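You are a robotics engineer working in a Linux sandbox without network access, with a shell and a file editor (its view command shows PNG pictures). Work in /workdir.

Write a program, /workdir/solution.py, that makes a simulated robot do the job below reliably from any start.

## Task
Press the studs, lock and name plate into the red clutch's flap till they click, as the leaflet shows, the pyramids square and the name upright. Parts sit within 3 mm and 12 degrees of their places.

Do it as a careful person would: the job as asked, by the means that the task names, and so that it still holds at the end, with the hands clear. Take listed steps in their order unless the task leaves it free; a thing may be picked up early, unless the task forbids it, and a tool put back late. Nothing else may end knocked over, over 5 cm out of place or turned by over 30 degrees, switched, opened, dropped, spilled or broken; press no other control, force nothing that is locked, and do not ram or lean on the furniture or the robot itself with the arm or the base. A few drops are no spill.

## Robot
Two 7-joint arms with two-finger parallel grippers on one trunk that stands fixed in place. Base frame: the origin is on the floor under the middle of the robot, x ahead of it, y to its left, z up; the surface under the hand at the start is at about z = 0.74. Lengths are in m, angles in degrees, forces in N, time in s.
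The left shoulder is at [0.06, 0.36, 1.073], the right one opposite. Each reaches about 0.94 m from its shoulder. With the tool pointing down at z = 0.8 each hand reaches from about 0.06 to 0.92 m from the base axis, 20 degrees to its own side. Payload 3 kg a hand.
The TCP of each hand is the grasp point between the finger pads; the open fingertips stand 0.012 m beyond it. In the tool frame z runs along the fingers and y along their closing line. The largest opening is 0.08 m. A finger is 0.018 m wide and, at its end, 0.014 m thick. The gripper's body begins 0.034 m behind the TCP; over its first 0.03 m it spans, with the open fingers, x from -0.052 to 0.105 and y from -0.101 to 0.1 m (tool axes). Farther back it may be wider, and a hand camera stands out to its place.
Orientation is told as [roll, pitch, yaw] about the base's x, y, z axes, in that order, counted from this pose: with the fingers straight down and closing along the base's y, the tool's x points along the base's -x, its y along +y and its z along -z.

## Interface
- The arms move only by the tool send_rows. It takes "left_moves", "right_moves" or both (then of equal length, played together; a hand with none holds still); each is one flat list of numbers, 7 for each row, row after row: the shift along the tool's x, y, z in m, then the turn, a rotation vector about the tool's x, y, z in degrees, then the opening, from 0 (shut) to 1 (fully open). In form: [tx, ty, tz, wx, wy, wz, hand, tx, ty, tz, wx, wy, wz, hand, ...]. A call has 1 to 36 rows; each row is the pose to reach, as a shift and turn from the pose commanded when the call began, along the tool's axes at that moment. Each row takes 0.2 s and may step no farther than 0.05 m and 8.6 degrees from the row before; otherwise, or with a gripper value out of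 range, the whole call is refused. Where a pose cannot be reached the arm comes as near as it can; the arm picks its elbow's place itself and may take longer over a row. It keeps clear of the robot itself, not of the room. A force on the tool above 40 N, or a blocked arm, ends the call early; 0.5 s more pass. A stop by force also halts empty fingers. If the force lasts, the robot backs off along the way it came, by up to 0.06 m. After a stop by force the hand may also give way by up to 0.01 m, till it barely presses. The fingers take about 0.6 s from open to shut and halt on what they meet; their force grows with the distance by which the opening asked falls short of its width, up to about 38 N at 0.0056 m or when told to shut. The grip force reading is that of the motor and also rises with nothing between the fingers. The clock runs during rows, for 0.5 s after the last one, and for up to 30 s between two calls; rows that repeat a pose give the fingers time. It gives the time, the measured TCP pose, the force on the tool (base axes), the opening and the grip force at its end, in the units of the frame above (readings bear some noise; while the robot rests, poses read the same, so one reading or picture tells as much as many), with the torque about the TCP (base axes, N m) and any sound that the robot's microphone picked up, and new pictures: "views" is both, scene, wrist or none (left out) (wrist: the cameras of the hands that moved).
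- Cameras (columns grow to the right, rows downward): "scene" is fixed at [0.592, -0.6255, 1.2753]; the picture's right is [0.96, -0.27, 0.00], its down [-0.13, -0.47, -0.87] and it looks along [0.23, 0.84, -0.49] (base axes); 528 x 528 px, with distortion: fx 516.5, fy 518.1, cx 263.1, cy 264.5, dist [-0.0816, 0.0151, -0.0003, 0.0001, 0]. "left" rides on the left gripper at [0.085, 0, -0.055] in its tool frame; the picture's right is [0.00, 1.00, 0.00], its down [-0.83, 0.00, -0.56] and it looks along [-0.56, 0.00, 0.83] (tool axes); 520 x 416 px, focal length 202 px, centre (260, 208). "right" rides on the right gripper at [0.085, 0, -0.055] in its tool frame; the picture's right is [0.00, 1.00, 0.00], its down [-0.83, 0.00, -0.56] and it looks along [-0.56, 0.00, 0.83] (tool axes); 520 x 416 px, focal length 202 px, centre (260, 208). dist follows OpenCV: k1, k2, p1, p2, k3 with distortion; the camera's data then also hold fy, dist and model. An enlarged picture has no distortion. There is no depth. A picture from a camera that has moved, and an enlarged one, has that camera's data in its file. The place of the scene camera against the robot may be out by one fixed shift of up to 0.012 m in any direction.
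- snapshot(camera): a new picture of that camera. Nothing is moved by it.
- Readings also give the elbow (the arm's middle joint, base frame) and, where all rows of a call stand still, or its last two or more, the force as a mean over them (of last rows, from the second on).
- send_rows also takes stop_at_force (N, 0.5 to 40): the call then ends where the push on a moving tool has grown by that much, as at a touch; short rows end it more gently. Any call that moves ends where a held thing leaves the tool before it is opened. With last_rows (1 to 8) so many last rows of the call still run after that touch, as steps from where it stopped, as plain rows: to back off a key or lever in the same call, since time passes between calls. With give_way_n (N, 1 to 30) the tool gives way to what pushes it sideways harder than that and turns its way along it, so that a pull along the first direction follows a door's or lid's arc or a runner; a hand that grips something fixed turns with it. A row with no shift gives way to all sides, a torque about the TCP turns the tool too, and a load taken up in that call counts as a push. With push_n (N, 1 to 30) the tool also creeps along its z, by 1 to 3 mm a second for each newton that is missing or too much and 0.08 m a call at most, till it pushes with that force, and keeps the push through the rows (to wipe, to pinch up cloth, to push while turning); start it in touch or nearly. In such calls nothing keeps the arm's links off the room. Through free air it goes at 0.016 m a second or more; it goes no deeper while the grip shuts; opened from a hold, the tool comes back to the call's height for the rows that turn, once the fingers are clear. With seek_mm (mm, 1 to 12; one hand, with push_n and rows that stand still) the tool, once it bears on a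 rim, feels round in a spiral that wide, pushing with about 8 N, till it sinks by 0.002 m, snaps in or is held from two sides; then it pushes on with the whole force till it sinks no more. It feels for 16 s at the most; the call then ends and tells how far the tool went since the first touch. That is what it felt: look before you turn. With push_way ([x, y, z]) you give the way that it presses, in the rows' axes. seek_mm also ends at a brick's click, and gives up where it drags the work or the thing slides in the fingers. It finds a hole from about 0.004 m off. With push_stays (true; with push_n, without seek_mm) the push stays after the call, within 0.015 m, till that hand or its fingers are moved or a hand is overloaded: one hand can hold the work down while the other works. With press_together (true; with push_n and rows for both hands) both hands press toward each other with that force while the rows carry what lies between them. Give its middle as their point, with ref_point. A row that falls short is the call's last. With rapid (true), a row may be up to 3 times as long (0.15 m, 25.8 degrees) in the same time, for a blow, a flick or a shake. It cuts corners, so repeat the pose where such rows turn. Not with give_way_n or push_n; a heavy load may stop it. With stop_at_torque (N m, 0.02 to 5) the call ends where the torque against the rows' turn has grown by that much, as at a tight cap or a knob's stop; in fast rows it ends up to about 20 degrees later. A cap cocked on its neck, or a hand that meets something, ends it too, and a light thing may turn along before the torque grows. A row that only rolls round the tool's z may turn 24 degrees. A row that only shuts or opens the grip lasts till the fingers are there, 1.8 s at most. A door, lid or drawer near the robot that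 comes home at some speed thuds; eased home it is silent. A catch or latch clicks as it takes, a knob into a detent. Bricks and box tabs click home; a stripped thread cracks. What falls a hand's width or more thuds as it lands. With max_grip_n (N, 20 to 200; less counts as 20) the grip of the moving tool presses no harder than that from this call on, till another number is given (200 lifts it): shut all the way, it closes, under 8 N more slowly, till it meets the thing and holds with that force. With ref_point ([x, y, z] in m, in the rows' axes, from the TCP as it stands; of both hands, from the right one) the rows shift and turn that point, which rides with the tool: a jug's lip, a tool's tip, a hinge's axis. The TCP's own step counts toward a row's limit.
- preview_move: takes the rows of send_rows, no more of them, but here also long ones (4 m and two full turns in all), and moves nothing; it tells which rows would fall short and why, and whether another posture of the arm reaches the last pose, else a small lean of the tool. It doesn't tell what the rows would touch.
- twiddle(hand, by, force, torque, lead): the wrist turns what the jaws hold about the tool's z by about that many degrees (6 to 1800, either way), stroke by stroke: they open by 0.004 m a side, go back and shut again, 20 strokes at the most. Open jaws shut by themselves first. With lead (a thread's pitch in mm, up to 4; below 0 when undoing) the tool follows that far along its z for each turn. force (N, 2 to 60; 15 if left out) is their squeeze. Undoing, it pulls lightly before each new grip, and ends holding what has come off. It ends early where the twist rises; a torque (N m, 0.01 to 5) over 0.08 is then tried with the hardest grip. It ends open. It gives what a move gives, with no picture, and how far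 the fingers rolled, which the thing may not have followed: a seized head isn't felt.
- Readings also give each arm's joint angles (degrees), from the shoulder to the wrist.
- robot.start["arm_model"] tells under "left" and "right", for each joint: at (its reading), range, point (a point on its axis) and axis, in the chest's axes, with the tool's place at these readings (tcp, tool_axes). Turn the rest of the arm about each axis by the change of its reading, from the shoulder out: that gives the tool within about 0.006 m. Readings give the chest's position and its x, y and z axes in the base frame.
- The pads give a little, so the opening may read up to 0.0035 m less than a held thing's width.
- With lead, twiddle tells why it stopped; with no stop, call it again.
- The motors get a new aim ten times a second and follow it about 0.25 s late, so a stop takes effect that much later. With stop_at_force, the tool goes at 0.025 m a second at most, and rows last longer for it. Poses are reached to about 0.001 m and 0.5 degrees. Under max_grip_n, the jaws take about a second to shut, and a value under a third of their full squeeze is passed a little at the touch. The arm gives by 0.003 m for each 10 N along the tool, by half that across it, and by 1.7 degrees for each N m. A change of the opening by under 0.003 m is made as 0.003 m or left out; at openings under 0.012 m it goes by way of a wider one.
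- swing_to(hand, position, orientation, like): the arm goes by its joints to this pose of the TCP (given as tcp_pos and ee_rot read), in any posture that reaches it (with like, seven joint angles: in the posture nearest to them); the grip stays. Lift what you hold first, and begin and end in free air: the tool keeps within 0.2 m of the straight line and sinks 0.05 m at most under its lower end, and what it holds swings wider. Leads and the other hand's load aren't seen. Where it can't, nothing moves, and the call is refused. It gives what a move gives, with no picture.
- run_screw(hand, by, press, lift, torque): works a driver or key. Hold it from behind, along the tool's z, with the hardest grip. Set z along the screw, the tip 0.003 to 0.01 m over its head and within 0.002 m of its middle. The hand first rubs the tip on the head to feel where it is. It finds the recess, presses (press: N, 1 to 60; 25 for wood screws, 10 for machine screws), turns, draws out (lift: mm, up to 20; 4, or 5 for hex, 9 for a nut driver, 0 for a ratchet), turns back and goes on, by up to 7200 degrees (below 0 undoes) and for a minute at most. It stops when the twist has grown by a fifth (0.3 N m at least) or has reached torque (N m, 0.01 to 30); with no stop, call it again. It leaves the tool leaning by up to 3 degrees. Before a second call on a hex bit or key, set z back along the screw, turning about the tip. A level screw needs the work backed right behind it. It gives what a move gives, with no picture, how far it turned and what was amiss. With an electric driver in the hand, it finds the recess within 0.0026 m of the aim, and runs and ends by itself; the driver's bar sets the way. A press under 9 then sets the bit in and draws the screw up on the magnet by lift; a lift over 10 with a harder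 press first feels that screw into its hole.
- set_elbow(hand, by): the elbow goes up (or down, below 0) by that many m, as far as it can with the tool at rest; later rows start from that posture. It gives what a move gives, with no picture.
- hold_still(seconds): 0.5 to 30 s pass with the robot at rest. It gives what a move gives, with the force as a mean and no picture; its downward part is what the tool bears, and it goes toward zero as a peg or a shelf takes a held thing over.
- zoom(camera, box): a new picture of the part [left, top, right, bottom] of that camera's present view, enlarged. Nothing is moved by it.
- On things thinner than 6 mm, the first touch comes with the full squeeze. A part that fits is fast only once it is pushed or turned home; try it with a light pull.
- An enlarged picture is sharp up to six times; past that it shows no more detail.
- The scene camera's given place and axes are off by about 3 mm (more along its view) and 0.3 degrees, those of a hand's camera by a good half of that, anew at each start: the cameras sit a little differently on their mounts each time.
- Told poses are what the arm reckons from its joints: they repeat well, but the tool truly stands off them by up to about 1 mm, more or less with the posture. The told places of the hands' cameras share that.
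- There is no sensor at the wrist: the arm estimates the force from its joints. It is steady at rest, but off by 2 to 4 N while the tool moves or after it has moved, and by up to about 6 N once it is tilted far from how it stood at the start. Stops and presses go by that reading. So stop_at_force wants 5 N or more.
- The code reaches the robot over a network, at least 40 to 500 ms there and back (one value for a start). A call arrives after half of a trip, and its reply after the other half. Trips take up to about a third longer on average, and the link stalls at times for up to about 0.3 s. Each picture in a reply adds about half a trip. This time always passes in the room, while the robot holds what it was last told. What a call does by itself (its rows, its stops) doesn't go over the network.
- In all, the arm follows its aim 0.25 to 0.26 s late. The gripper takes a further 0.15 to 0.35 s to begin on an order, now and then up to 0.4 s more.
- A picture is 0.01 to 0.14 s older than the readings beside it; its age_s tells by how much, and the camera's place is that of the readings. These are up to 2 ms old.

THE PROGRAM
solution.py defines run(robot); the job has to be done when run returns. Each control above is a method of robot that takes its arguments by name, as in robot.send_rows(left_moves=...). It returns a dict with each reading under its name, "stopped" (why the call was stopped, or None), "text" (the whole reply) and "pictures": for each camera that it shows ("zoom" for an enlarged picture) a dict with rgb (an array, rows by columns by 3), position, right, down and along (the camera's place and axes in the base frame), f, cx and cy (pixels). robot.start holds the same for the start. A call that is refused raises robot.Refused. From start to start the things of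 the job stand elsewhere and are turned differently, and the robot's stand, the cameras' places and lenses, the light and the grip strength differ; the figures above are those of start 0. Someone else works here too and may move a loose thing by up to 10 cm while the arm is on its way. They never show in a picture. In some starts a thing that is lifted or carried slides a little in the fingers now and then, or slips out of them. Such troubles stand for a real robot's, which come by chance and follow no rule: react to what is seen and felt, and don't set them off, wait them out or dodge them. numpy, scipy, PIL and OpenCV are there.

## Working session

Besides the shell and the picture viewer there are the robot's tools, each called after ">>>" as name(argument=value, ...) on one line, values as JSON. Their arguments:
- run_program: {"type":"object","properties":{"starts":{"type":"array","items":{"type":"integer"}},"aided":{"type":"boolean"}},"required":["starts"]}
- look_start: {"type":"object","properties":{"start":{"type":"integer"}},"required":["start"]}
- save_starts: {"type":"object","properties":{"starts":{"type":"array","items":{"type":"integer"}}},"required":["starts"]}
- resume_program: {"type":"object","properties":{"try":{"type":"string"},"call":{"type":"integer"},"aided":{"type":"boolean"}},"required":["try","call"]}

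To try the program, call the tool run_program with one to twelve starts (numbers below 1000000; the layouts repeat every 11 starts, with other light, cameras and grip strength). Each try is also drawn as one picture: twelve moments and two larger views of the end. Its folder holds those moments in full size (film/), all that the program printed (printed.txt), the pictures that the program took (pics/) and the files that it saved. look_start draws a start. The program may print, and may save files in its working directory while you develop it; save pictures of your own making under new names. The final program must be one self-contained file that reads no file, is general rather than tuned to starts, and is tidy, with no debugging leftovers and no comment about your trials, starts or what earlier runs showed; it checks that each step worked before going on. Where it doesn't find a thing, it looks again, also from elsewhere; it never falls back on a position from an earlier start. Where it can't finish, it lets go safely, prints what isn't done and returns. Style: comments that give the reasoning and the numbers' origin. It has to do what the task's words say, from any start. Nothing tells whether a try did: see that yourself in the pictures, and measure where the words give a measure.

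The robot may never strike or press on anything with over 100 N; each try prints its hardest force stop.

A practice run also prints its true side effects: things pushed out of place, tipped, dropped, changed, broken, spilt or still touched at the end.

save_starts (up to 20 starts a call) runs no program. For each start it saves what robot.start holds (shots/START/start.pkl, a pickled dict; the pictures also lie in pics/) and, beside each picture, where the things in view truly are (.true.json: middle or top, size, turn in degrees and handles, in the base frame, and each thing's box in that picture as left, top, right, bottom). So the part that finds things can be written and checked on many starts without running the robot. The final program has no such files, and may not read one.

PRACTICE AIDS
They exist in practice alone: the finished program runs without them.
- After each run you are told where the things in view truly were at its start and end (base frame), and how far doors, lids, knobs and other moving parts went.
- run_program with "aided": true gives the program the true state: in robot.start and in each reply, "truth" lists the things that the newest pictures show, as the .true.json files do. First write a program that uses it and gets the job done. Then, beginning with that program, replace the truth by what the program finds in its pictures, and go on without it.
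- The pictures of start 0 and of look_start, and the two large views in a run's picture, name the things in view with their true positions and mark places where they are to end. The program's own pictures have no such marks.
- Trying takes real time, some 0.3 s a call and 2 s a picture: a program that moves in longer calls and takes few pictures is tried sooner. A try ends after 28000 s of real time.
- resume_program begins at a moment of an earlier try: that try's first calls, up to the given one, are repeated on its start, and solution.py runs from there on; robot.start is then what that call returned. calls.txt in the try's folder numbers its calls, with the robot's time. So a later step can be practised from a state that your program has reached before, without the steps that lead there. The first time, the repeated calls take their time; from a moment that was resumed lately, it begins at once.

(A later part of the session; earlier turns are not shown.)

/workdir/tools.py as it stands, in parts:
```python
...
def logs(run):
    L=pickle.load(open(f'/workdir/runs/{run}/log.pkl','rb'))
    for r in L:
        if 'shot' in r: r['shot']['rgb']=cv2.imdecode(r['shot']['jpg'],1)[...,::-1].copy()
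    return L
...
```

View /workdir/v/m.png

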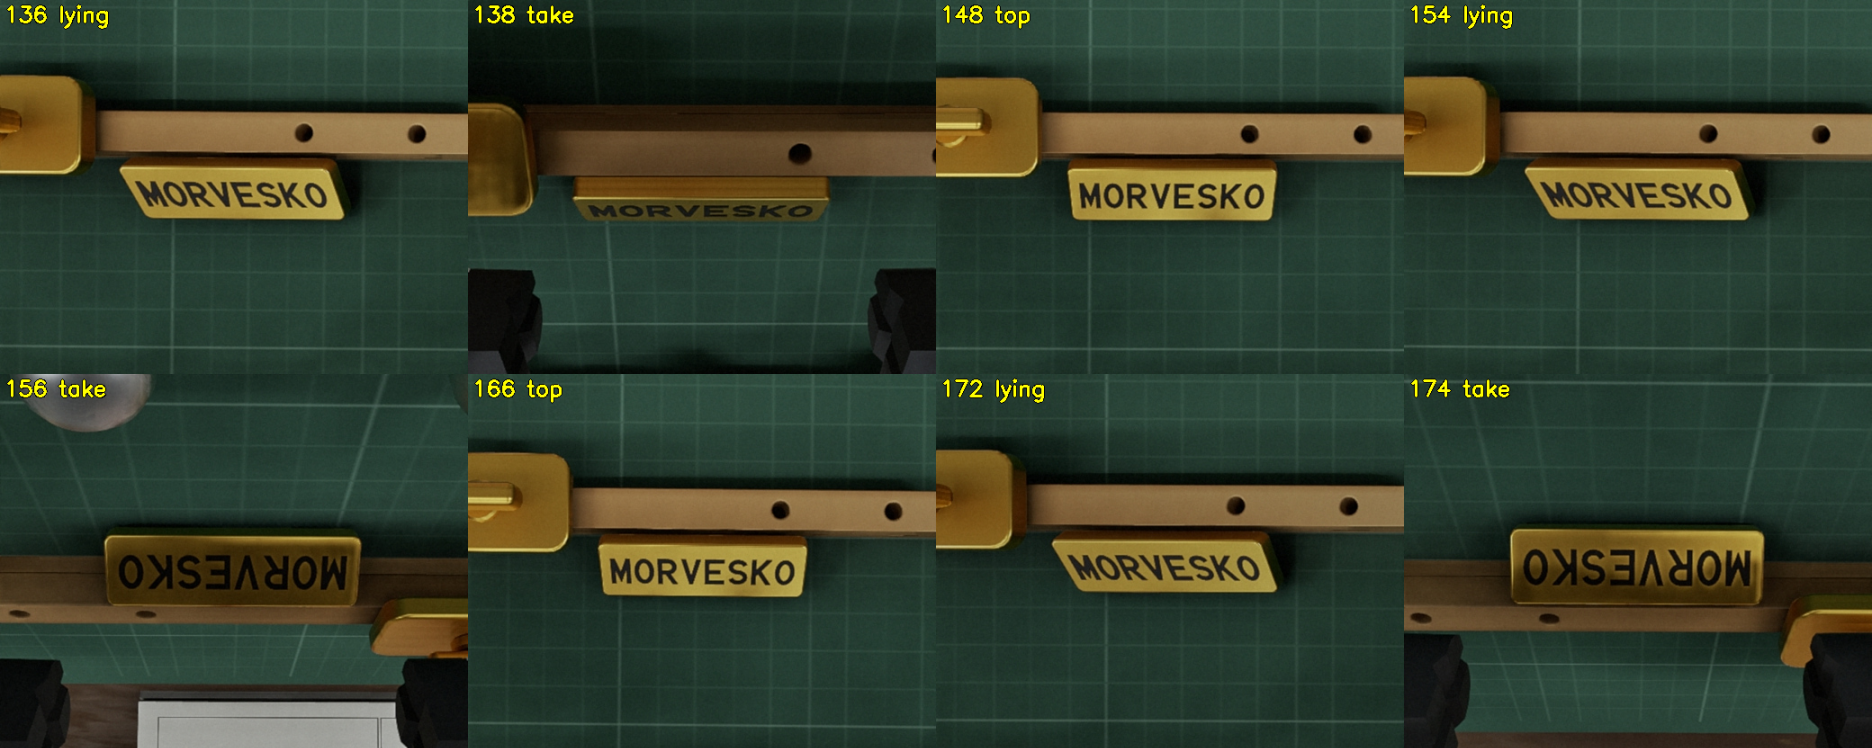

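```bash
cd /workdir && grep -n "^ *13[789]\b\|^ *14[01]\b" runs/030_start204/calls.txt | cut -c1-400; grep -n "^13[6789] \|^14[012] \|^17[345] " runs/030_start204/q.txt | cut -d'|' -f2; python3 - <<'E'
from tools import *
for r in logs('030_start204'):
    if r['tag'] in('take','gripped') and 60<r['call']<180: print(r['call'],r['tag'],r['opening'],r['tool'][0].round(4))
E
grep -n "flap flap" runs/030_start204/log.txt | cut -c1-120 | head -40
```

```text
137:137 276.6 s send_rows
138:138 276.7 s zoom
139:139 278.9 s send_rows
140:140 282.3 s send_rows
141:141 283.3 s send_rows
 [0.8253, -0.1213, 0.7932] [0.3, 10.2, 180.0] [22.9, 64.1, -8.1, 61.7, 4.9, 45.0, -163.2]
 [0.8252, -0.1204, 0.7792] [-0.3, 10.1, 179.9] [22.3, 65.7, -7.2, 60.8, 4.9, 44.1, -163.3]
 [0.5488, -0.3381, 0.9312] [-0.1, 19.7, 179.9] [16.6, -1.1, -14.7, 151.7, -4.9, 9.8, -173.3]
 [0.5499, -0.3403, 0.9312] [0.3, 20.3, 180.0] [16.3, -1.0, -14.8, 151.7, -6.5, 9.0, -172.2]
 [0.5498, -0.3411, 0.9313] [0.2, 20.3, 179.9] [16.3, -1.0, -14.8, 151.8, -6.5, 9.0, -172.3]
 [0.8251, -0.1206, 0.7938] [-0.1, -10.9, 0.0] [42.2, 72.7, -42.5, 60.3, 46.5, 51.5, 0.9]
 [0.8251, -0.1204, 0.7794] [0.4, -11.5, -0.3] [41.8, 73.7, -41.4, 60.4, 46.9, 49.3, 0.8]
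66 take 0.06 [ 0.8511 -0.1532  0.8083]
69 gripped 0.0506 [ 0.8515 -0.1529  0.78  ]
92 take 0.0439 [ 0.8369 -0.1242  0.8005]
95 gripped 0.0 [ 0.8387 -0.1223  0.7799]
114 take 0.047 [ 0.8346 -0.1231  0.8008]
118 gripped 0.0 [ 0.8361 -0.121   0.78  ]
138 take 0.06 [ 0.8253 -0.1213  0.7932]
156 take 0.06 [ 0.8245 -0.1207  0.7947]
174 take 0.06 [ 0.8251 -0.1206  0.7938]
1:[9] 16.2 flap flap=[794.  122.7 790.5]/0.1 holes=15 TRUE-flap=[ 1.  -0.7 -0.5] yaw -90.0
28:[79] 134.3 flap flap=[792.9 123.1 790.6]/0.1 holes=12 TRUE-flap=[ 1.1 -0.1 -0.6] yaw -90.0
39:[101] 188.0 flap flap=[791.6 122.9 790.6]/-0.1 holes=12 TRUE-flap=[ 0.4 -0.9 -0.6] yaw -90.0
50:[125] 241.9 flap flap=[789.7 122.9 790.9]/-0.3 holes=12 TRUE-flap=[ 1.3  0.1 -0.9] yaw -90.0
60:[143] 286.3 flap flap=[789.4 123.1 790.8]/-0.3 holes=12 TRUE-flap=[ 1.6 -0.1 -0.8] yaw -90.0
70:[161] 336.9 flap flap=[789.7 123.2 790.7]/-0.3 holes=12 TRUE-flap=[ 1.3 -0.2 -0.7] yaw -90.0
80:[179] 386.7 flap flap=[789.6 122.9 790.8]/-0.3 holes=12 TRUE-flap=[ 1.4  0.1 -0.8] yaw -90.0
90:[197] 437.0 flap flap=[789.3 122.9 790.8]/-0.4 holes=12 TRUE-flap=[ 1.7  0.1 -0.8] yaw -90.0
100:[215] 485.8 flap flap=[789.6 123.1 790.8]/-0.3 holes=12 TRUE-flap=[ 1.4 -0.1 -0.8] yaw -90.0
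110:[234] 537.0 flap flap=[789.7 122.8 790.6]/-0.4 holes=12 TRUE-flap=[ 1.3  0.2 -0.6] yaw -90.0
120:[253] 591.2 flap flap=[789.7 123.  790.5]/-0.3 holes=12 TRUE-flap=[ 1.3  0.  -0.5] yaw -90.0
130:[272] 645.4 flap flap=[789.6 123.  790.7]/-0.3 holes=12 TRUE-flap=[ 1.4  0.  -0.7] yaw -90.0
140:[291] 697.5 flap flap=[789.7 123.  790.8]/-0.3 holes=12 TRUE-flap=[ 1.3 -0.  -0.8] yaw -90.0
150:[310] 751.3 flap flap=[789.7 122.8 790.8]/-0.4 holes=12 TRUE-flap=[ 1.3  0.2 -0.8] yaw -90.0
160:[329] 804.2 flap flap=[789.8 123.  790.8]/-0.3 holes=12 TRUE-flap=[ 1.2 -0.  -0.8] yaw -90.0
193:[397] 934.3 flap flap=[789.5 122.8 790.7]/-0.4 holes=8 TRUE-flap=[ 0.5  0.2 -0.7] yaw -91.0
231:[479] 1086.9 flap flap=[789.6 123.1 790.8]/-0.3 holes=7 TRUE-flap=[ 0.4 -0.1 -0.8] yaw -90.0
241:[497] 1126.9 flap flap=[789.2 123.  790.6]/-0.4 holes=7 TRUE-flap=[ 0.8  0.  -0.6] yaw -90.0
251:[515] 1162.0 flap flap=[789.1 122.9 790.8]/-0.3 holes=7 TRUE-flap=[ 0.9  0.1 -0.8] yaw -90.0
261:[532] 1201.2 flap flap=[789.3 123.  790.8]/-0.3 holes=7 TRUE-flap=[ 0.7  0.  -0.8] yaw -90.0
271:[550] 1240.5 flap flap=[789.6 123.1 790.9]/-0.3 holes=7 TRUE-flap=[ 0.4 -0.1 -0.9] yaw -90.0
299:[607] 1347.7 flap flap=[789.5 122.7 790.8]/-0.4 holes=6 TRUE-flap=[ 0.5  0.3 -0.8] yaw -90.0
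318:[647] 1406.3 flap flap=[787.3 123.1 790.8]/-0.5 holes=5 TRUE-flap=[ 0.7 -0.1 -0.8] yaw -91.0
336:[685] 1460.6 flap flap=[787.3 123.1 790.5]/-0.6 holes=4 TRUE-flap=[ 0.7 -0.1 -0.5] yaw -91.0
356:[718] 1533.7 flap flap=[787.9 122.8 790.4]/0.4 holes=3 TRUE-flap=[ 1.1 -0.8 -0.4] yaw -90.0
394:[795] 1674.6 flap flap=[787.6 122.8 791.1]/0.3 holes=2 TRUE-flap=[ 1.4 -0.8 -1.1] yaw -90.0
```

```bash
cd /workdir && grep -n "dome" runs/030_start200/log.txt | grep -v " top \| side" | cut -c1-250 | tail -32; echo; grep -n "dome" runs/030_start204/log.txt | grep -v " top \| side\|search" | cut -c1-250 | sed -n 8,36p
```

```text
92:[207] 367.3 take kind=dome stud part=[ 770.7 -235.2  764.1]/0.0 was=[ 770.5 -235.5  764.1]/0.0 fit=0.54 TRUE-part=[ 0.3 -0.8 -0.1] yaw -90.0 tilt 0
93:[210] 370.9 gripped kind=dome stud part=[ 770.7 -235.2  764.1]/0.0 opening=13.5 width=15.0 TRUE-part=[ 0.3  0.2 -0.1] yaw -91.0 tilt 0
94:[213] 375.2 give kind=dome stud part=[760.5 -25.3 820. ]/0.2 flap=[792.6  22.6 790.7]/0.2 holes=3 held=[-7.4  0.  14.4] TRUE-part=[0.5 0.3 0. ] yaw -41.0 tilt 0 TRUE-flap=[ 1.4 -0.6 -0.7] yaw -90.0
96:[217] 381.4 LEG kind=dome stud hand=left out=-11.09 grip=[ 1.2 -1.  16.1] off=23.0 play=4.5 tilt=23.0 give=-55 to=[31. 47.] cost=7.85
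97:[221] 389.3 take kind=dome stud part=[761.6 -24.7 791.8]/0.2 was=[761.7 -24.6 791.8]/0.2 fit=0.63 TRUE-part=[ 0.4 -0.3  0.2] yaw -40.0 tilt 0
98:[225] 394.2 gripped kind=dome stud part=[761.6 -24.7 791.8]/0.2 opening=13.2 width=15.0 TRUE-part=[-0.6 -0.3  0.2] yaw -41.0 tilt 0
99:[228] 397.5 give kind=dome stud part=[822.9  71.1 820.6]/0.2 flap=[792.6  21.9 790.6]/0.2 holes=1 held=[-7.9  0.  14.2] TRUE-part=[ 1.1 -0.1  0.4] yaw -56.0 tilt 0 TRUE-flap=[ 1.4  0.1 -0.6] yaw -90.0
102:[233] 406.3 LEG kind=dome stud hand=right out=1.41 grip=[ 1.6  0.1 16.1] off=23.0 play=8.0 tilt=23.0 give=55 to=[ 31. -47.] cost=7.6
103:[236] 413.1 take kind=dome stud part=[ 770.9 -281.5  764.1]/0.0 was=[ 770.7 -280.1  764.1]/0.0 fit=0.6 TRUE-part=[ 0.1 -0.5 -0.1] yaw -90.0 tilt 0
104:[239] 416.6 gripped kind=dome stud part=[ 770.9 -281.5  764.1]/0.0 opening=13.5 width=15.0 TRUE-part=[ 0.1  0.5 -0.1] yaw -91.0 tilt 4
105:[242] 421.1 give kind=dome stud part=[823.6 -26.2 821.4]/0.2 flap=[792.9  22.4 790.6]/0.2 holes=1 held=[-8.2 -0.  14.5] TRUE-part=[0.4 0.2 0.6] yaw -41.0 tilt 3 TRUE-flap=[ 1.1 -0.4 -0.6] yaw -90.0
108:[247] 429.8 LEG kind=dome stud hand=right out=-1.47 grip=[ 2.3  0.6 15.9] off=20.0 play=8.0 tilt=20.0 give=60 to=[-31. -47.] cost=7.2
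109:[249] 433.0 take kind=dome stud part=[ 770.9 -189.6  764.1]/0.0 was=[ 770.7 -189.   764.1]/0.0 fit=0.57 TRUE-part=[ 0.1 -0.4 -0.1] yaw -90.0 tilt 0
110:[252] 436.4 gripped kind=dome stud part=[ 770.9 -189.6  764.1]/0.0 opening=13.2 width=15.0 TRUE-part=[ 0.1 -0.4 -0.1] yaw -90.0 tilt 0
111:[255] 440.5 DROP kind=dome stud f=0.7 at=[766.2 -73.1 836.9]
114:[266] 459.3 search kind=dome stud points=[[764.9 -74.5 797. ]]
119:[274] 466.1 lying kind=dome stud part=[764.4 -74.1 795.9]/-24.0 point=[764.1 -74.6 802.5] tilt=0.0 fit=0.65 TRUE-part=[-0.4 -0.9  0.1] yaw -90.0 tilt 0
120:[274] 466.1 LEG kind=dome stud hand=left out=-2.32 grip=[ 2.3 -0.4 15.9] off=20.0 play=4.5 tilt=20.0 give=-40 to=[-31. -47.] cost=6.07
121:[277] 480.7 take kind=dome stud part=[764.1 -75.2 795.9]/-24.0 was=[764.4 -74.1 795.9]/-24.0 fit=0.59 TRUE-part=[-0.1  0.2  0.1] yaw -90.0 tilt 0
122:[281] 485.6 gripped kind=dome stud part=[764.  -75.2 795.7]/-24.0 opening=13.5 width=15.0 TRUE-part=[1.  0.2 0.3] yaw -90.0 tilt 1
123:[284] 488.8 give kind=dome stud part=[761.1 -24.7 820.6]/0.1 flap=[793.2  21.7 790.7]/0.1 holes=2 held=[-7.7  0.  14.7] TRUE-part=[-0.1 -0.3  0.4] yaw -96.0 tilt 1 TRUE-flap=[ 0.8  0.3 -0.7] yaw -90.0
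126:[289] 497.0 LEG kind=dome stud hand=right out=1.92 grip=[ 2.3  0.6 15.9] off=20.0 play=8.0 tilt=20.0 give=40 to=[-31.  47.] cost=6.05
127:[293] 505.4 take kind=dome stud part=[ 771.2 -143.4  764.1]/0.0 was=[ 771.  -143.6  764.1]/0.0 fit=0.61 TRUE-part=[-0.2 -0.6 -0.1] yaw -90.0 tilt 0
128:[296] 509.0 gripped kind=dome stud part=[ 771.2 -143.4  764.1]/0.0 opening=13.2 width=15.0 TRUE-part=[-0.2 -0.6 -0.1] yaw -90.0 tilt 0
129:[299] 513.6 DROP kind=dome stud f=0.78 at=[762.8  20.8 836. ]
134:[308] 525.9 search kind=dome stud points=[]
135:[310] 527.2 search kind=dome stud points=[[692.5 245.3 746. ] [708.4 226.6 758. ]]
136:[312] 529.4 search kind=dome stud points=[]
137:[315] 534.9 search kind=dome stud points=[]
138:[318] 539.5 search kind=dome stud points=[]
139:[321] 543.7 search kind=dome stud points=[]
140:[324] 548.1 search kind=dome stud points=[[424.2 183.4 746. ]]

185:[378] 907.8 give kind=dome stud part=[756.9  76.5 820.7]/-0.4 flap=[789.8 122.8 790.6]/-0.4 holes=4 held=[-7.6  0.  14. ] TRUE-part=[ 0.1 -0.5  0.3] yaw -112.0 tilt 2 TRUE-flap=[ 1.2 -0.8 -0.6] yaw -90.0
188:[383] 916.2 LEG kind=dome stud hand=left out=-0.05 grip=[ 0.  -0.  16.4] off=29.0 play=8.0 tilt=29.0 give=-15 to=[31. 47.] cost=15.0
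189:[385] 919.3 take kind=dome stud part=[ 766.4 -135.1  764.2]/0.0 was=[ 771.4 -137.1  764.2]/0.0 fit=0.64 TRUE-part=[-0.4 -0.9 -0.2] yaw -91.0 tilt 0
190:[388] 923.0 gripped kind=dome stud part=[ 766.4 -135.1  764.2]/0.0 opening=13.2 width=15.0 TRUE-part=[-0.4 -0.9 -0.2] yaw -90.0 tilt 0
191:[391] 927.4 DROP kind=dome stud f=0.39 at=[785.1 -15.2 837.5]
199:[408] 947.5 lying kind=dome stud part=[781.3 -42.7 763.5]/169.1 point=[781.1 -42.9 763. ] tilt=154.45 fit=0.82 TRUE-part=[-0.2  0.6 -0.3] yaw 81.0 tilt 154
200:[408] 947.5 LEG kind=dome stud hand=right out=203.78 grip=[-4.1  0.4 -6.1] off=22.0 play=8.0 tilt=52.0 give=0 to=None cost=10.92
201:[410] 962.4 take kind=dome stud part=[781.9 -43.3 763.5]/169.1 was=[781.3 -42.7 763.5]/169.1 fit=0.33 TRUE-part=[-0.8  1.2 -0.3] yaw 81.0 tilt 154
202:[413] 965.8 gripped kind=dome stud part=[781.4 -43.3 763.8]/169.1 opening=13.9 width=15.2 TRUE-part=[-0.3  0.2  0.5] yaw 86.0 tilt 154
209:[429] 993.4 lying kind=dome stud part=[599.9 121.5 751.3]/-168.9 point=[598.1 121.4 750. ] tilt=137.94 fit=0.78 TRUE-part=[-0.2 -0.2 -0.4] yaw -160.0 tilt 137
210:[429] 993.4 LEG kind=dome stud hand=left out=214.29 grip=[-8.6 -0.2  2.7] off=32.0 play=8.0 tilt=52.0 give=0 to=None cost=5.31
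211:[431] 1007.7 take kind=dome stud part=[598.2 121.2 751.3]/-168.9 was=[599.9 121.5 751.3]/-168.9 fit=0.55 TRUE-part=[ 1.4  0.1 -0.4] yaw -160.0 tilt 137
212:[434] 1011.3 gripped kind=dome stud part=[599.7 121.5 750.8]/-168.9 opening=13.7 width=14.8 TRUE-part=[-0.1 -0.2  0. ] yaw -154.0 tilt 137
219:[449] 1033.6 lying kind=dome stud part=[576.6 121.4 745.3]/46.7 point=[577.7 123.1 750. ] tilt=41.85 fit=0.67 TRUE-part=[ 0.3  0.4 -0.1] yaw -155.0 tilt 41
220:[449] 1033.6 LEG kind=dome stud hand=left out=70.4 grip=[ 1.6  0.  16.1] off=18.88 play=8.0 tilt=23.0 give=-15 to=[31. 47.] cost=7.2
221:[451] 1044.1 take kind=dome stud part=[577.3 121.9 745.3]/46.7 was=[576.6 121.4 745.3]/46.7 fit=0.59 TRUE-part=[-0.5 -0.1 -0.1] yaw -155.0 tilt 41
222:[454] 1047.8 gripped kind=dome stud part=[576.9 121.4 744.9]/46.7 opening=13.2 width=15.0 TRUE-part=[-0.  -0.6  0.3] yaw -155.0 tilt 41
223:[457] 1052.6 give kind=dome stud part=[819.3 170.6 820.8]/-0.3 flap=[789.7 122.9 791.2]/-0.3 holes=4 held=[-8.  -0.  14.5] TRUE-part=[-0.3 -0.6  0.2] yaw 148.0 tilt 0 TRUE-flap=[ 0.3  0.1 -1.2] yaw -91.0
226:[462] 1061.1 LEG kind=dome stud hand=right out=-1.0 grip=[ 0.1  0.  16.4] off=29.0 play=8.0 tilt=29.0 give=30 to=[ 31. -47.] cost=15.0
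227:[466] 1068.7 take kind=dome stud part=[ 766.3 -182.   764.2]/0.0 was=[ 771.4 -182.6  764.2]/0.0 fit=0.66 TRUE-part=[-0.3  0.  -0.2] yaw -90.0 tilt 0
228:[469] 1072.3 gripped kind=dome stud part=[ 766.3 -182.   764.2]/0.0 opening=13.2 width=15.0 TRUE-part=[-0.3  1.  -0.2] yaw -90.0 tilt 0
229:[472] 1076.3 DROP kind=dome stud f=0.07 at=[ 777.2 -166.5  836.5]
237:[490] 1099.8 lying kind=dome stud part=[ 826.3 -166.1  757. ]/1.8 point=[ 827.3 -165.8  762.5] tilt=41.85 fit=0.75 TRUE-part=[ 0.1 -0.   0.1] yaw -89.0 tilt 40
238:[490] 1099.8 LEG kind=dome stud hand=right out=189.22 grip=[-7.8 -0.6  4.6] off=11.0 play=8.0 tilt=-8.0 give=0 to=None cost=2.88
239:[492] 1114.0 take kind=dome stud part=[ 826.1 -166.3  757. ]/1.8 was=[ 826.3 -166.1  757. ]/1.8 fit=0.74 TRUE-part=[0.3 0.1 0.1] yaw -89.0 tilt 40
240:[493] 1116.7 trouble what=the fingers met something on the way to the dome stud
247:[508] 1140.5 lying kind=dome stud part=[ 826.2 -165.8  757.2]/11.4 point=[ 827.  -165.4  762.5] tilt=41.85 fit=0.74 TRUE-part=[ 0.2  0.5 -0. ] yaw -89.0 tilt 40
248:[508] 1140.5 LEG kind=dome stud hand=right out=4.25 grip=[-9.7  0.3  2.5] off=10.0 play=8.0 tilt=8.0 give=0 to=None cost=3.1
249:[510] 1152.2 take kind=dome stud part=[ 826.4 -165.9  757.2]/11.4 was=[ 826.2 -165.8  757.2]/11.4 fit=0.61 TRUE-part=[-0.1  0.6 -0. ] yaw -89.0 tilt 40
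```

```bash
cd /workdir && for a in "18 128 141" "201 204 217" "202 92 104"; do set -- $a; echo == $1; awk -v a=$2 -v b=$3 '$1>=a&&$1<=b' runs/030_start$1/q.txt | awk -F'|' '{split($1,x," "); print x[1], $2}'; done
```

```text
== 18
129  [0.5546, -0.359, 0.9309] [0.0, 19.9, -179.6] [-49.8, -0.5, 50.2, 150.8, 1.9, 9.6, -181.8]
130  [0.7241, -0.2731, 0.8452] [0.2, 34.0, -179.7] [9.6, 36.0, -10.5, 112.1, -68.1, -4.8, -107.8]
132  [0.7506, -0.2729, 0.8461] [0.2, 34.0, -179.6] [2.3, 38.4, -1.7, 107.8, -63.0, -0.3, -115.9]
134  [0.7505, -0.1574, 0.8459] [0.0, 34.1, 179.7] [12.9, 40.5, -0.9, 102.6, -61.7, 7.4, -107.7]
136  [0.6342, -0.2718, 0.846] [-0.2, 34.0, 179.8] [7.3, 27.3, -5.7, 118.2, -124.6, -1.2, -51.9]
138  [0.7507, -0.388, 0.8453] [-0.1, 33.9, 179.9] [11.1, 49.0, -28.1, 86.1, -117.6, -24.7, -54.5]
140  [0.7416, -0.3762, 0.8515] [-0.6, 26.5, 178.4] [5.5, 51.7, -14.4, 71.4, -158.5, -32.7, -14.9]
141  [0.7415, -0.3739, 0.8506] [-0.6, 26.5, 177.9] [4.4, 51.5, -11.4, 71.1, -163.3, -32.2, -10.7]
== 201
204  [0.7391, -0.0276, 0.8428] [-0.3, 34.0, -180.0] [27.0, 45.3, -3.1, 94.1, -51.1, 14.6, -107.7]
206  [0.7172, -0.1928, 0.8423] [-0.3, 33.9, -179.9] [20.7, 36.9, -13.5, 111.2, -62.6, -1.8, -104.9]
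208  [0.7506, -0.1951, 0.8427] [-0.3, 33.9, -179.9] [12.9, 39.9, -5.0, 105.4, -57.5, 2.4, -113.3]
210  [0.7499, -0.0797, 0.8422] [0.1, 34.1, 179.9] [21.6, 43.9, -2.3, 96.9, -54.8, 12.0, -108.1]
212  [0.6347, -0.1948, 0.8422] [0.3, 33.9, -180.0] [57.0, 40.6, -51.5, 124.3, -69.4, -19.2, -83.7]
214  [0.75, -0.3103, 0.843] [0.1, 34.0, -180.0] [28.1, 53.1, -41.7, 87.8, -107.4, -27.5, -51.3]
216  [0.7664, -0.2716, 0.8417] [0.1, 29.4, -178.3] [15.5, 58.0, -15.2, 61.3, -164.5, -33.0, -1.9]
217  [0.7671, -0.2701, 0.8413] [0.2, 29.3, -178.3] [15.6, 58.4, -15.4, 60.8, -164.4, -33.3, -1.8]
== 202
93  [0.7786, -0.1751, 0.8433] [0.1, 34.1, -179.7] [10.0, 43.8, 0.7, 98.2, -55.3, 7.5, -116.7]
95  [0.7517, -0.1784, 0.8432] [0.1, 34.2, 179.9] [13.9, 40.4, -4.2, 103.8, -59.4, 4.5, -110.2]
97  [0.7496, -0.0642, 0.8432] [-0.1, 34.0, 179.7] [22.2, 44.5, -1.4, 95.5, -54.2, 13.5, -108.0]
99  [0.6341, -0.1794, 0.8443] [-0.1, 33.9, 179.9] [37.7, 31.7, -28.5, 117.3, -102.2, -5.2, -58.9]
101  [0.75, -0.2939, 0.8432] [-0.1, 33.9, 179.9] [30.2, 53.9, -42.7, 86.5, -109.2, -27.9, -47.1]
103  [0.7374, -0.2847, 0.8487] [-4.7, 26.8, 161.3] [21.9, 53.8, -23.1, 70.3, -162.7, -33.0, 17.1]
104  [0.7381, -0.2838, 0.8488] [-5.3, 26.8, 160.2] [22.1, 53.9, -23.4, 70.3, -162.2, -32.8, 17.8]
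```

```bash
cd /workdir
python3 - <<'E'
import glob,re,numpy as np
rows=[]
for f in glob.glob('runs/030_start*/q.txt'):
    prev=[None,None]
    for l in open(f):
        for h,part in enumerate(l.split('|')):
            g=re.findall(r'\[([^]]*)\]',part)
            p,r,q=[np.array(eval('['+x+']')) for x in g]
            if prev[h] is None or np.abs(q-prev[h]).max()>3:
                rows.append((f,int(l.split()[0]),h,p,r,q))
            prev[h]=q
for f,c,h,p,r,q in rows:
    if abs(q[4])>92: print(f[9:-6],c,'LR'[h],p.round(2),r.round(0),q[4:6].round(0))
print(len(rows))
E
```

```text
start201 95 R [ 0.53 -0.03  0.84] [   0.   34. -180.] [-94.  26.]
start201 103 R [ 0.54 -0.14  0.84] [   0.   34. -180.] [-110.   19.]
start201 214 R [ 0.75 -0.31  0.84] [   0.   34. -180.] [-107.  -28.]
start201 216 R [ 0.77 -0.27  0.84] [   0.   29. -178.] [-164.  -33.]
start201 301 L [0.69 0.28 0.84] [   0.   34. -180.] [-98.  -1.]
start201 303 L [0.69 0.39 0.84] [ -0.  34. 180.] [-112.   -8.]
start201 305 L [0.56 0.28 0.85] [  0.  26. 180.] [-98.  -2.]
start201 328 R [ 0.54 -0.14  0.84] [ -0.  34. 180.] [-110.   14.]
start201 342 R [ 0.53 -0.03  0.84] [   0.   34. -180.] [-92.  22.]
start18 53 L [0.38 0.05 0.84] [  0.  34. 180.] [-97.  25.]
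start18 61 L [0.5  0.39 0.86] [ -0.  18. 180.] [-121.  -21.]
start18 63 L [0.64 0.27 0.84] [   0.   34. -180.] [-118.    1.]
start18 136 R [ 0.63 -0.27  0.85] [ -0.  34. 180.] [-125.   -1.]
start18 138 R [ 0.75 -0.39  0.85] [ -0.  34. 180.] [-118.  -25.]
start18 140 R [ 0.74 -0.38  0.85] [ -1.  26. 178.] [-158.  -33.]
start18 141 R [ 0.74 -0.37  0.85] [ -1.  26. 178.] [-163.  -32.]
start18 278 R [ 0.6  -0.13  0.85] [   0.   34. -180.] [-101.   11.]
start202 99 R [ 0.63 -0.18  0.84] [ -0.  34. 180.] [-102.   -5.]
start202 101 R [ 0.75 -0.29  0.84] [ -0.  34. 180.] [-109.  -28.]
start202 103 R [ 0.74 -0.28  0.85] [ -5.  27. 161.] [-163.  -33.]
start205 133 L [0.55 0.12 0.85] [ -0.  34. 180.] [-104.   15.]
start205 342 L [0.53 0.12 0.84] [ -0.  34. 180.] [-107.    7.]
start200 64 L [0.53 0.13 0.84] [  0.  34. 180.] [-109.   15.]
start200 81 L [0.48 0.04 0.84] [  -0.   34. -180.] [-94.  20.]
start200 83 L [0.47 0.15 0.85] [  0.  26. 180.] [-95.   8.]
start200 271 R [ 0.6  -0.07  0.85] [ -0.  34. 180.] [-93.  19.]
start200 320 R [ 0.53 -0.25  0.85] [  0.  26. 180.] [-101.    7.]
start200 323 L [0.52 0.29 0.85] [  -0.   26. -180.] [-116.   -3.]
start203 140 R [ 0.6  -0.16  0.85] [ -0.  34. 180.] [-106.   15.]
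start203 207 R [ 0.6  -0.09  0.85] [  -0.   34. -180.] [-99.  24.]
start203 209 R [ 0.71 -0.2   0.85] [ -0.  34. 180.] [-92.  16.]
start203 307 L [0.53 0.29 0.85] [  0.  26. 180.] [-115.   -2.]
start203 319 L [0.54 0.02 0.84] [   0.   34. -180.] [-94.  28.]
start203 322 R [ 0.5  -0.    0.85] [   0.   34. -180.] [-98.  41.]
start203 324 R [0.49 0.11 0.85] [   0.   34. -180.] [-93.  52.]
start203 328 R [ 0.48 -0.12  0.85] [  0.  26. 180.] [-95.  29.]
start203 333 L [ 0.55 -0.    0.76] [   1.   52. -145.] [-92.  68.]
start203 341 L [0.53 0.02 0.84] [   1.   34. -180.] [-98.  33.]
start1 60 L [0.53 0.12 0.84] [   0.   34. -180.] [-108.   19.]
start1 64 L [0.52 0.23 0.85] [  -0.   26. -180.] [-103.    6.]
start1 81 L [0.53 0.12 0.84] [  0.  34. 180.] [-108.   16.]
start1 85 L [0.52 0.24 0.85] [  -0.   26. -180.] [-106.    3.]
start1 101 L [0.53 0.12 0.84] [  0.  34. 180.] [-109.   16.]
start1 105 L [0.52 0.24 0.85] [  -0.   26. -180.] [-104.    3.]
start1 121 L [0.53 0.12 0.84] [   0.   34. -180.] [-109.   12.]
start1 125 L [0.51 0.24 0.85] [  0.  26. 180.] [-108.   -0.]
start1 141 L [0.53 0.12 0.84] [   0.   34. -180.] [-109.    6.]
start1 145 L [0.52 0.24 0.85] [  0.  26. 180.] [-119.   -5.]
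start1 149 L [0.53 0.   0.84] [  0.  34. 180.] [-93.  29.]
start1 202 L [0.53 0.12 0.84] [  0.  34. 180.] [-109.   18.]
start1 206 L [0.52 0.23 0.85] [ -0.  26. 180.] [-102.    5.]
start204 420 L [0.52 0.12 0.84] [  0.  34. 180.] [-109.   18.]
start204 424 L [0.53 0.24 0.85] [   0.   26. -180.] [-101.    4.]
start204 440 L [0.52 0.12 0.84] [ -0.  34. 180.] [-108.   15.]
start204 444 L [0.51 0.24 0.85] [  0.  26. 180.] [-110.    2.]
start204 573 L [0.52 0.12 0.84] [  -0.   34. -180.] [-108.   17.]
start204 577 L [0.51 0.24 0.85] [  0.  26. 180.] [-107.    3.]
start204 612 L [0.71 0.38 0.84] [ -0.  34. 180.] [-97. -10.]
start204 694 L [0.63 0.24 0.84] [   0.   34. -180.] [-113.    6.]
start204 723 L [0.7  0.32 0.84] [  0.  34. 180.] [-98.  -6.]
start204 739 L [0.52 0.12 0.84] [   0.   34. -180.] [-108.   15.]
start204 743 L [0.51 0.24 0.85] [  0.  26. 180.] [-107.    1.]
start204 759 L [0.52 0.12 0.84] [  0.  34. 180.] [-109.   13.]
start204 763 L [0.51 0.24 0.85] [ -0.  26. 180.] [-108.    1.]
1387
```

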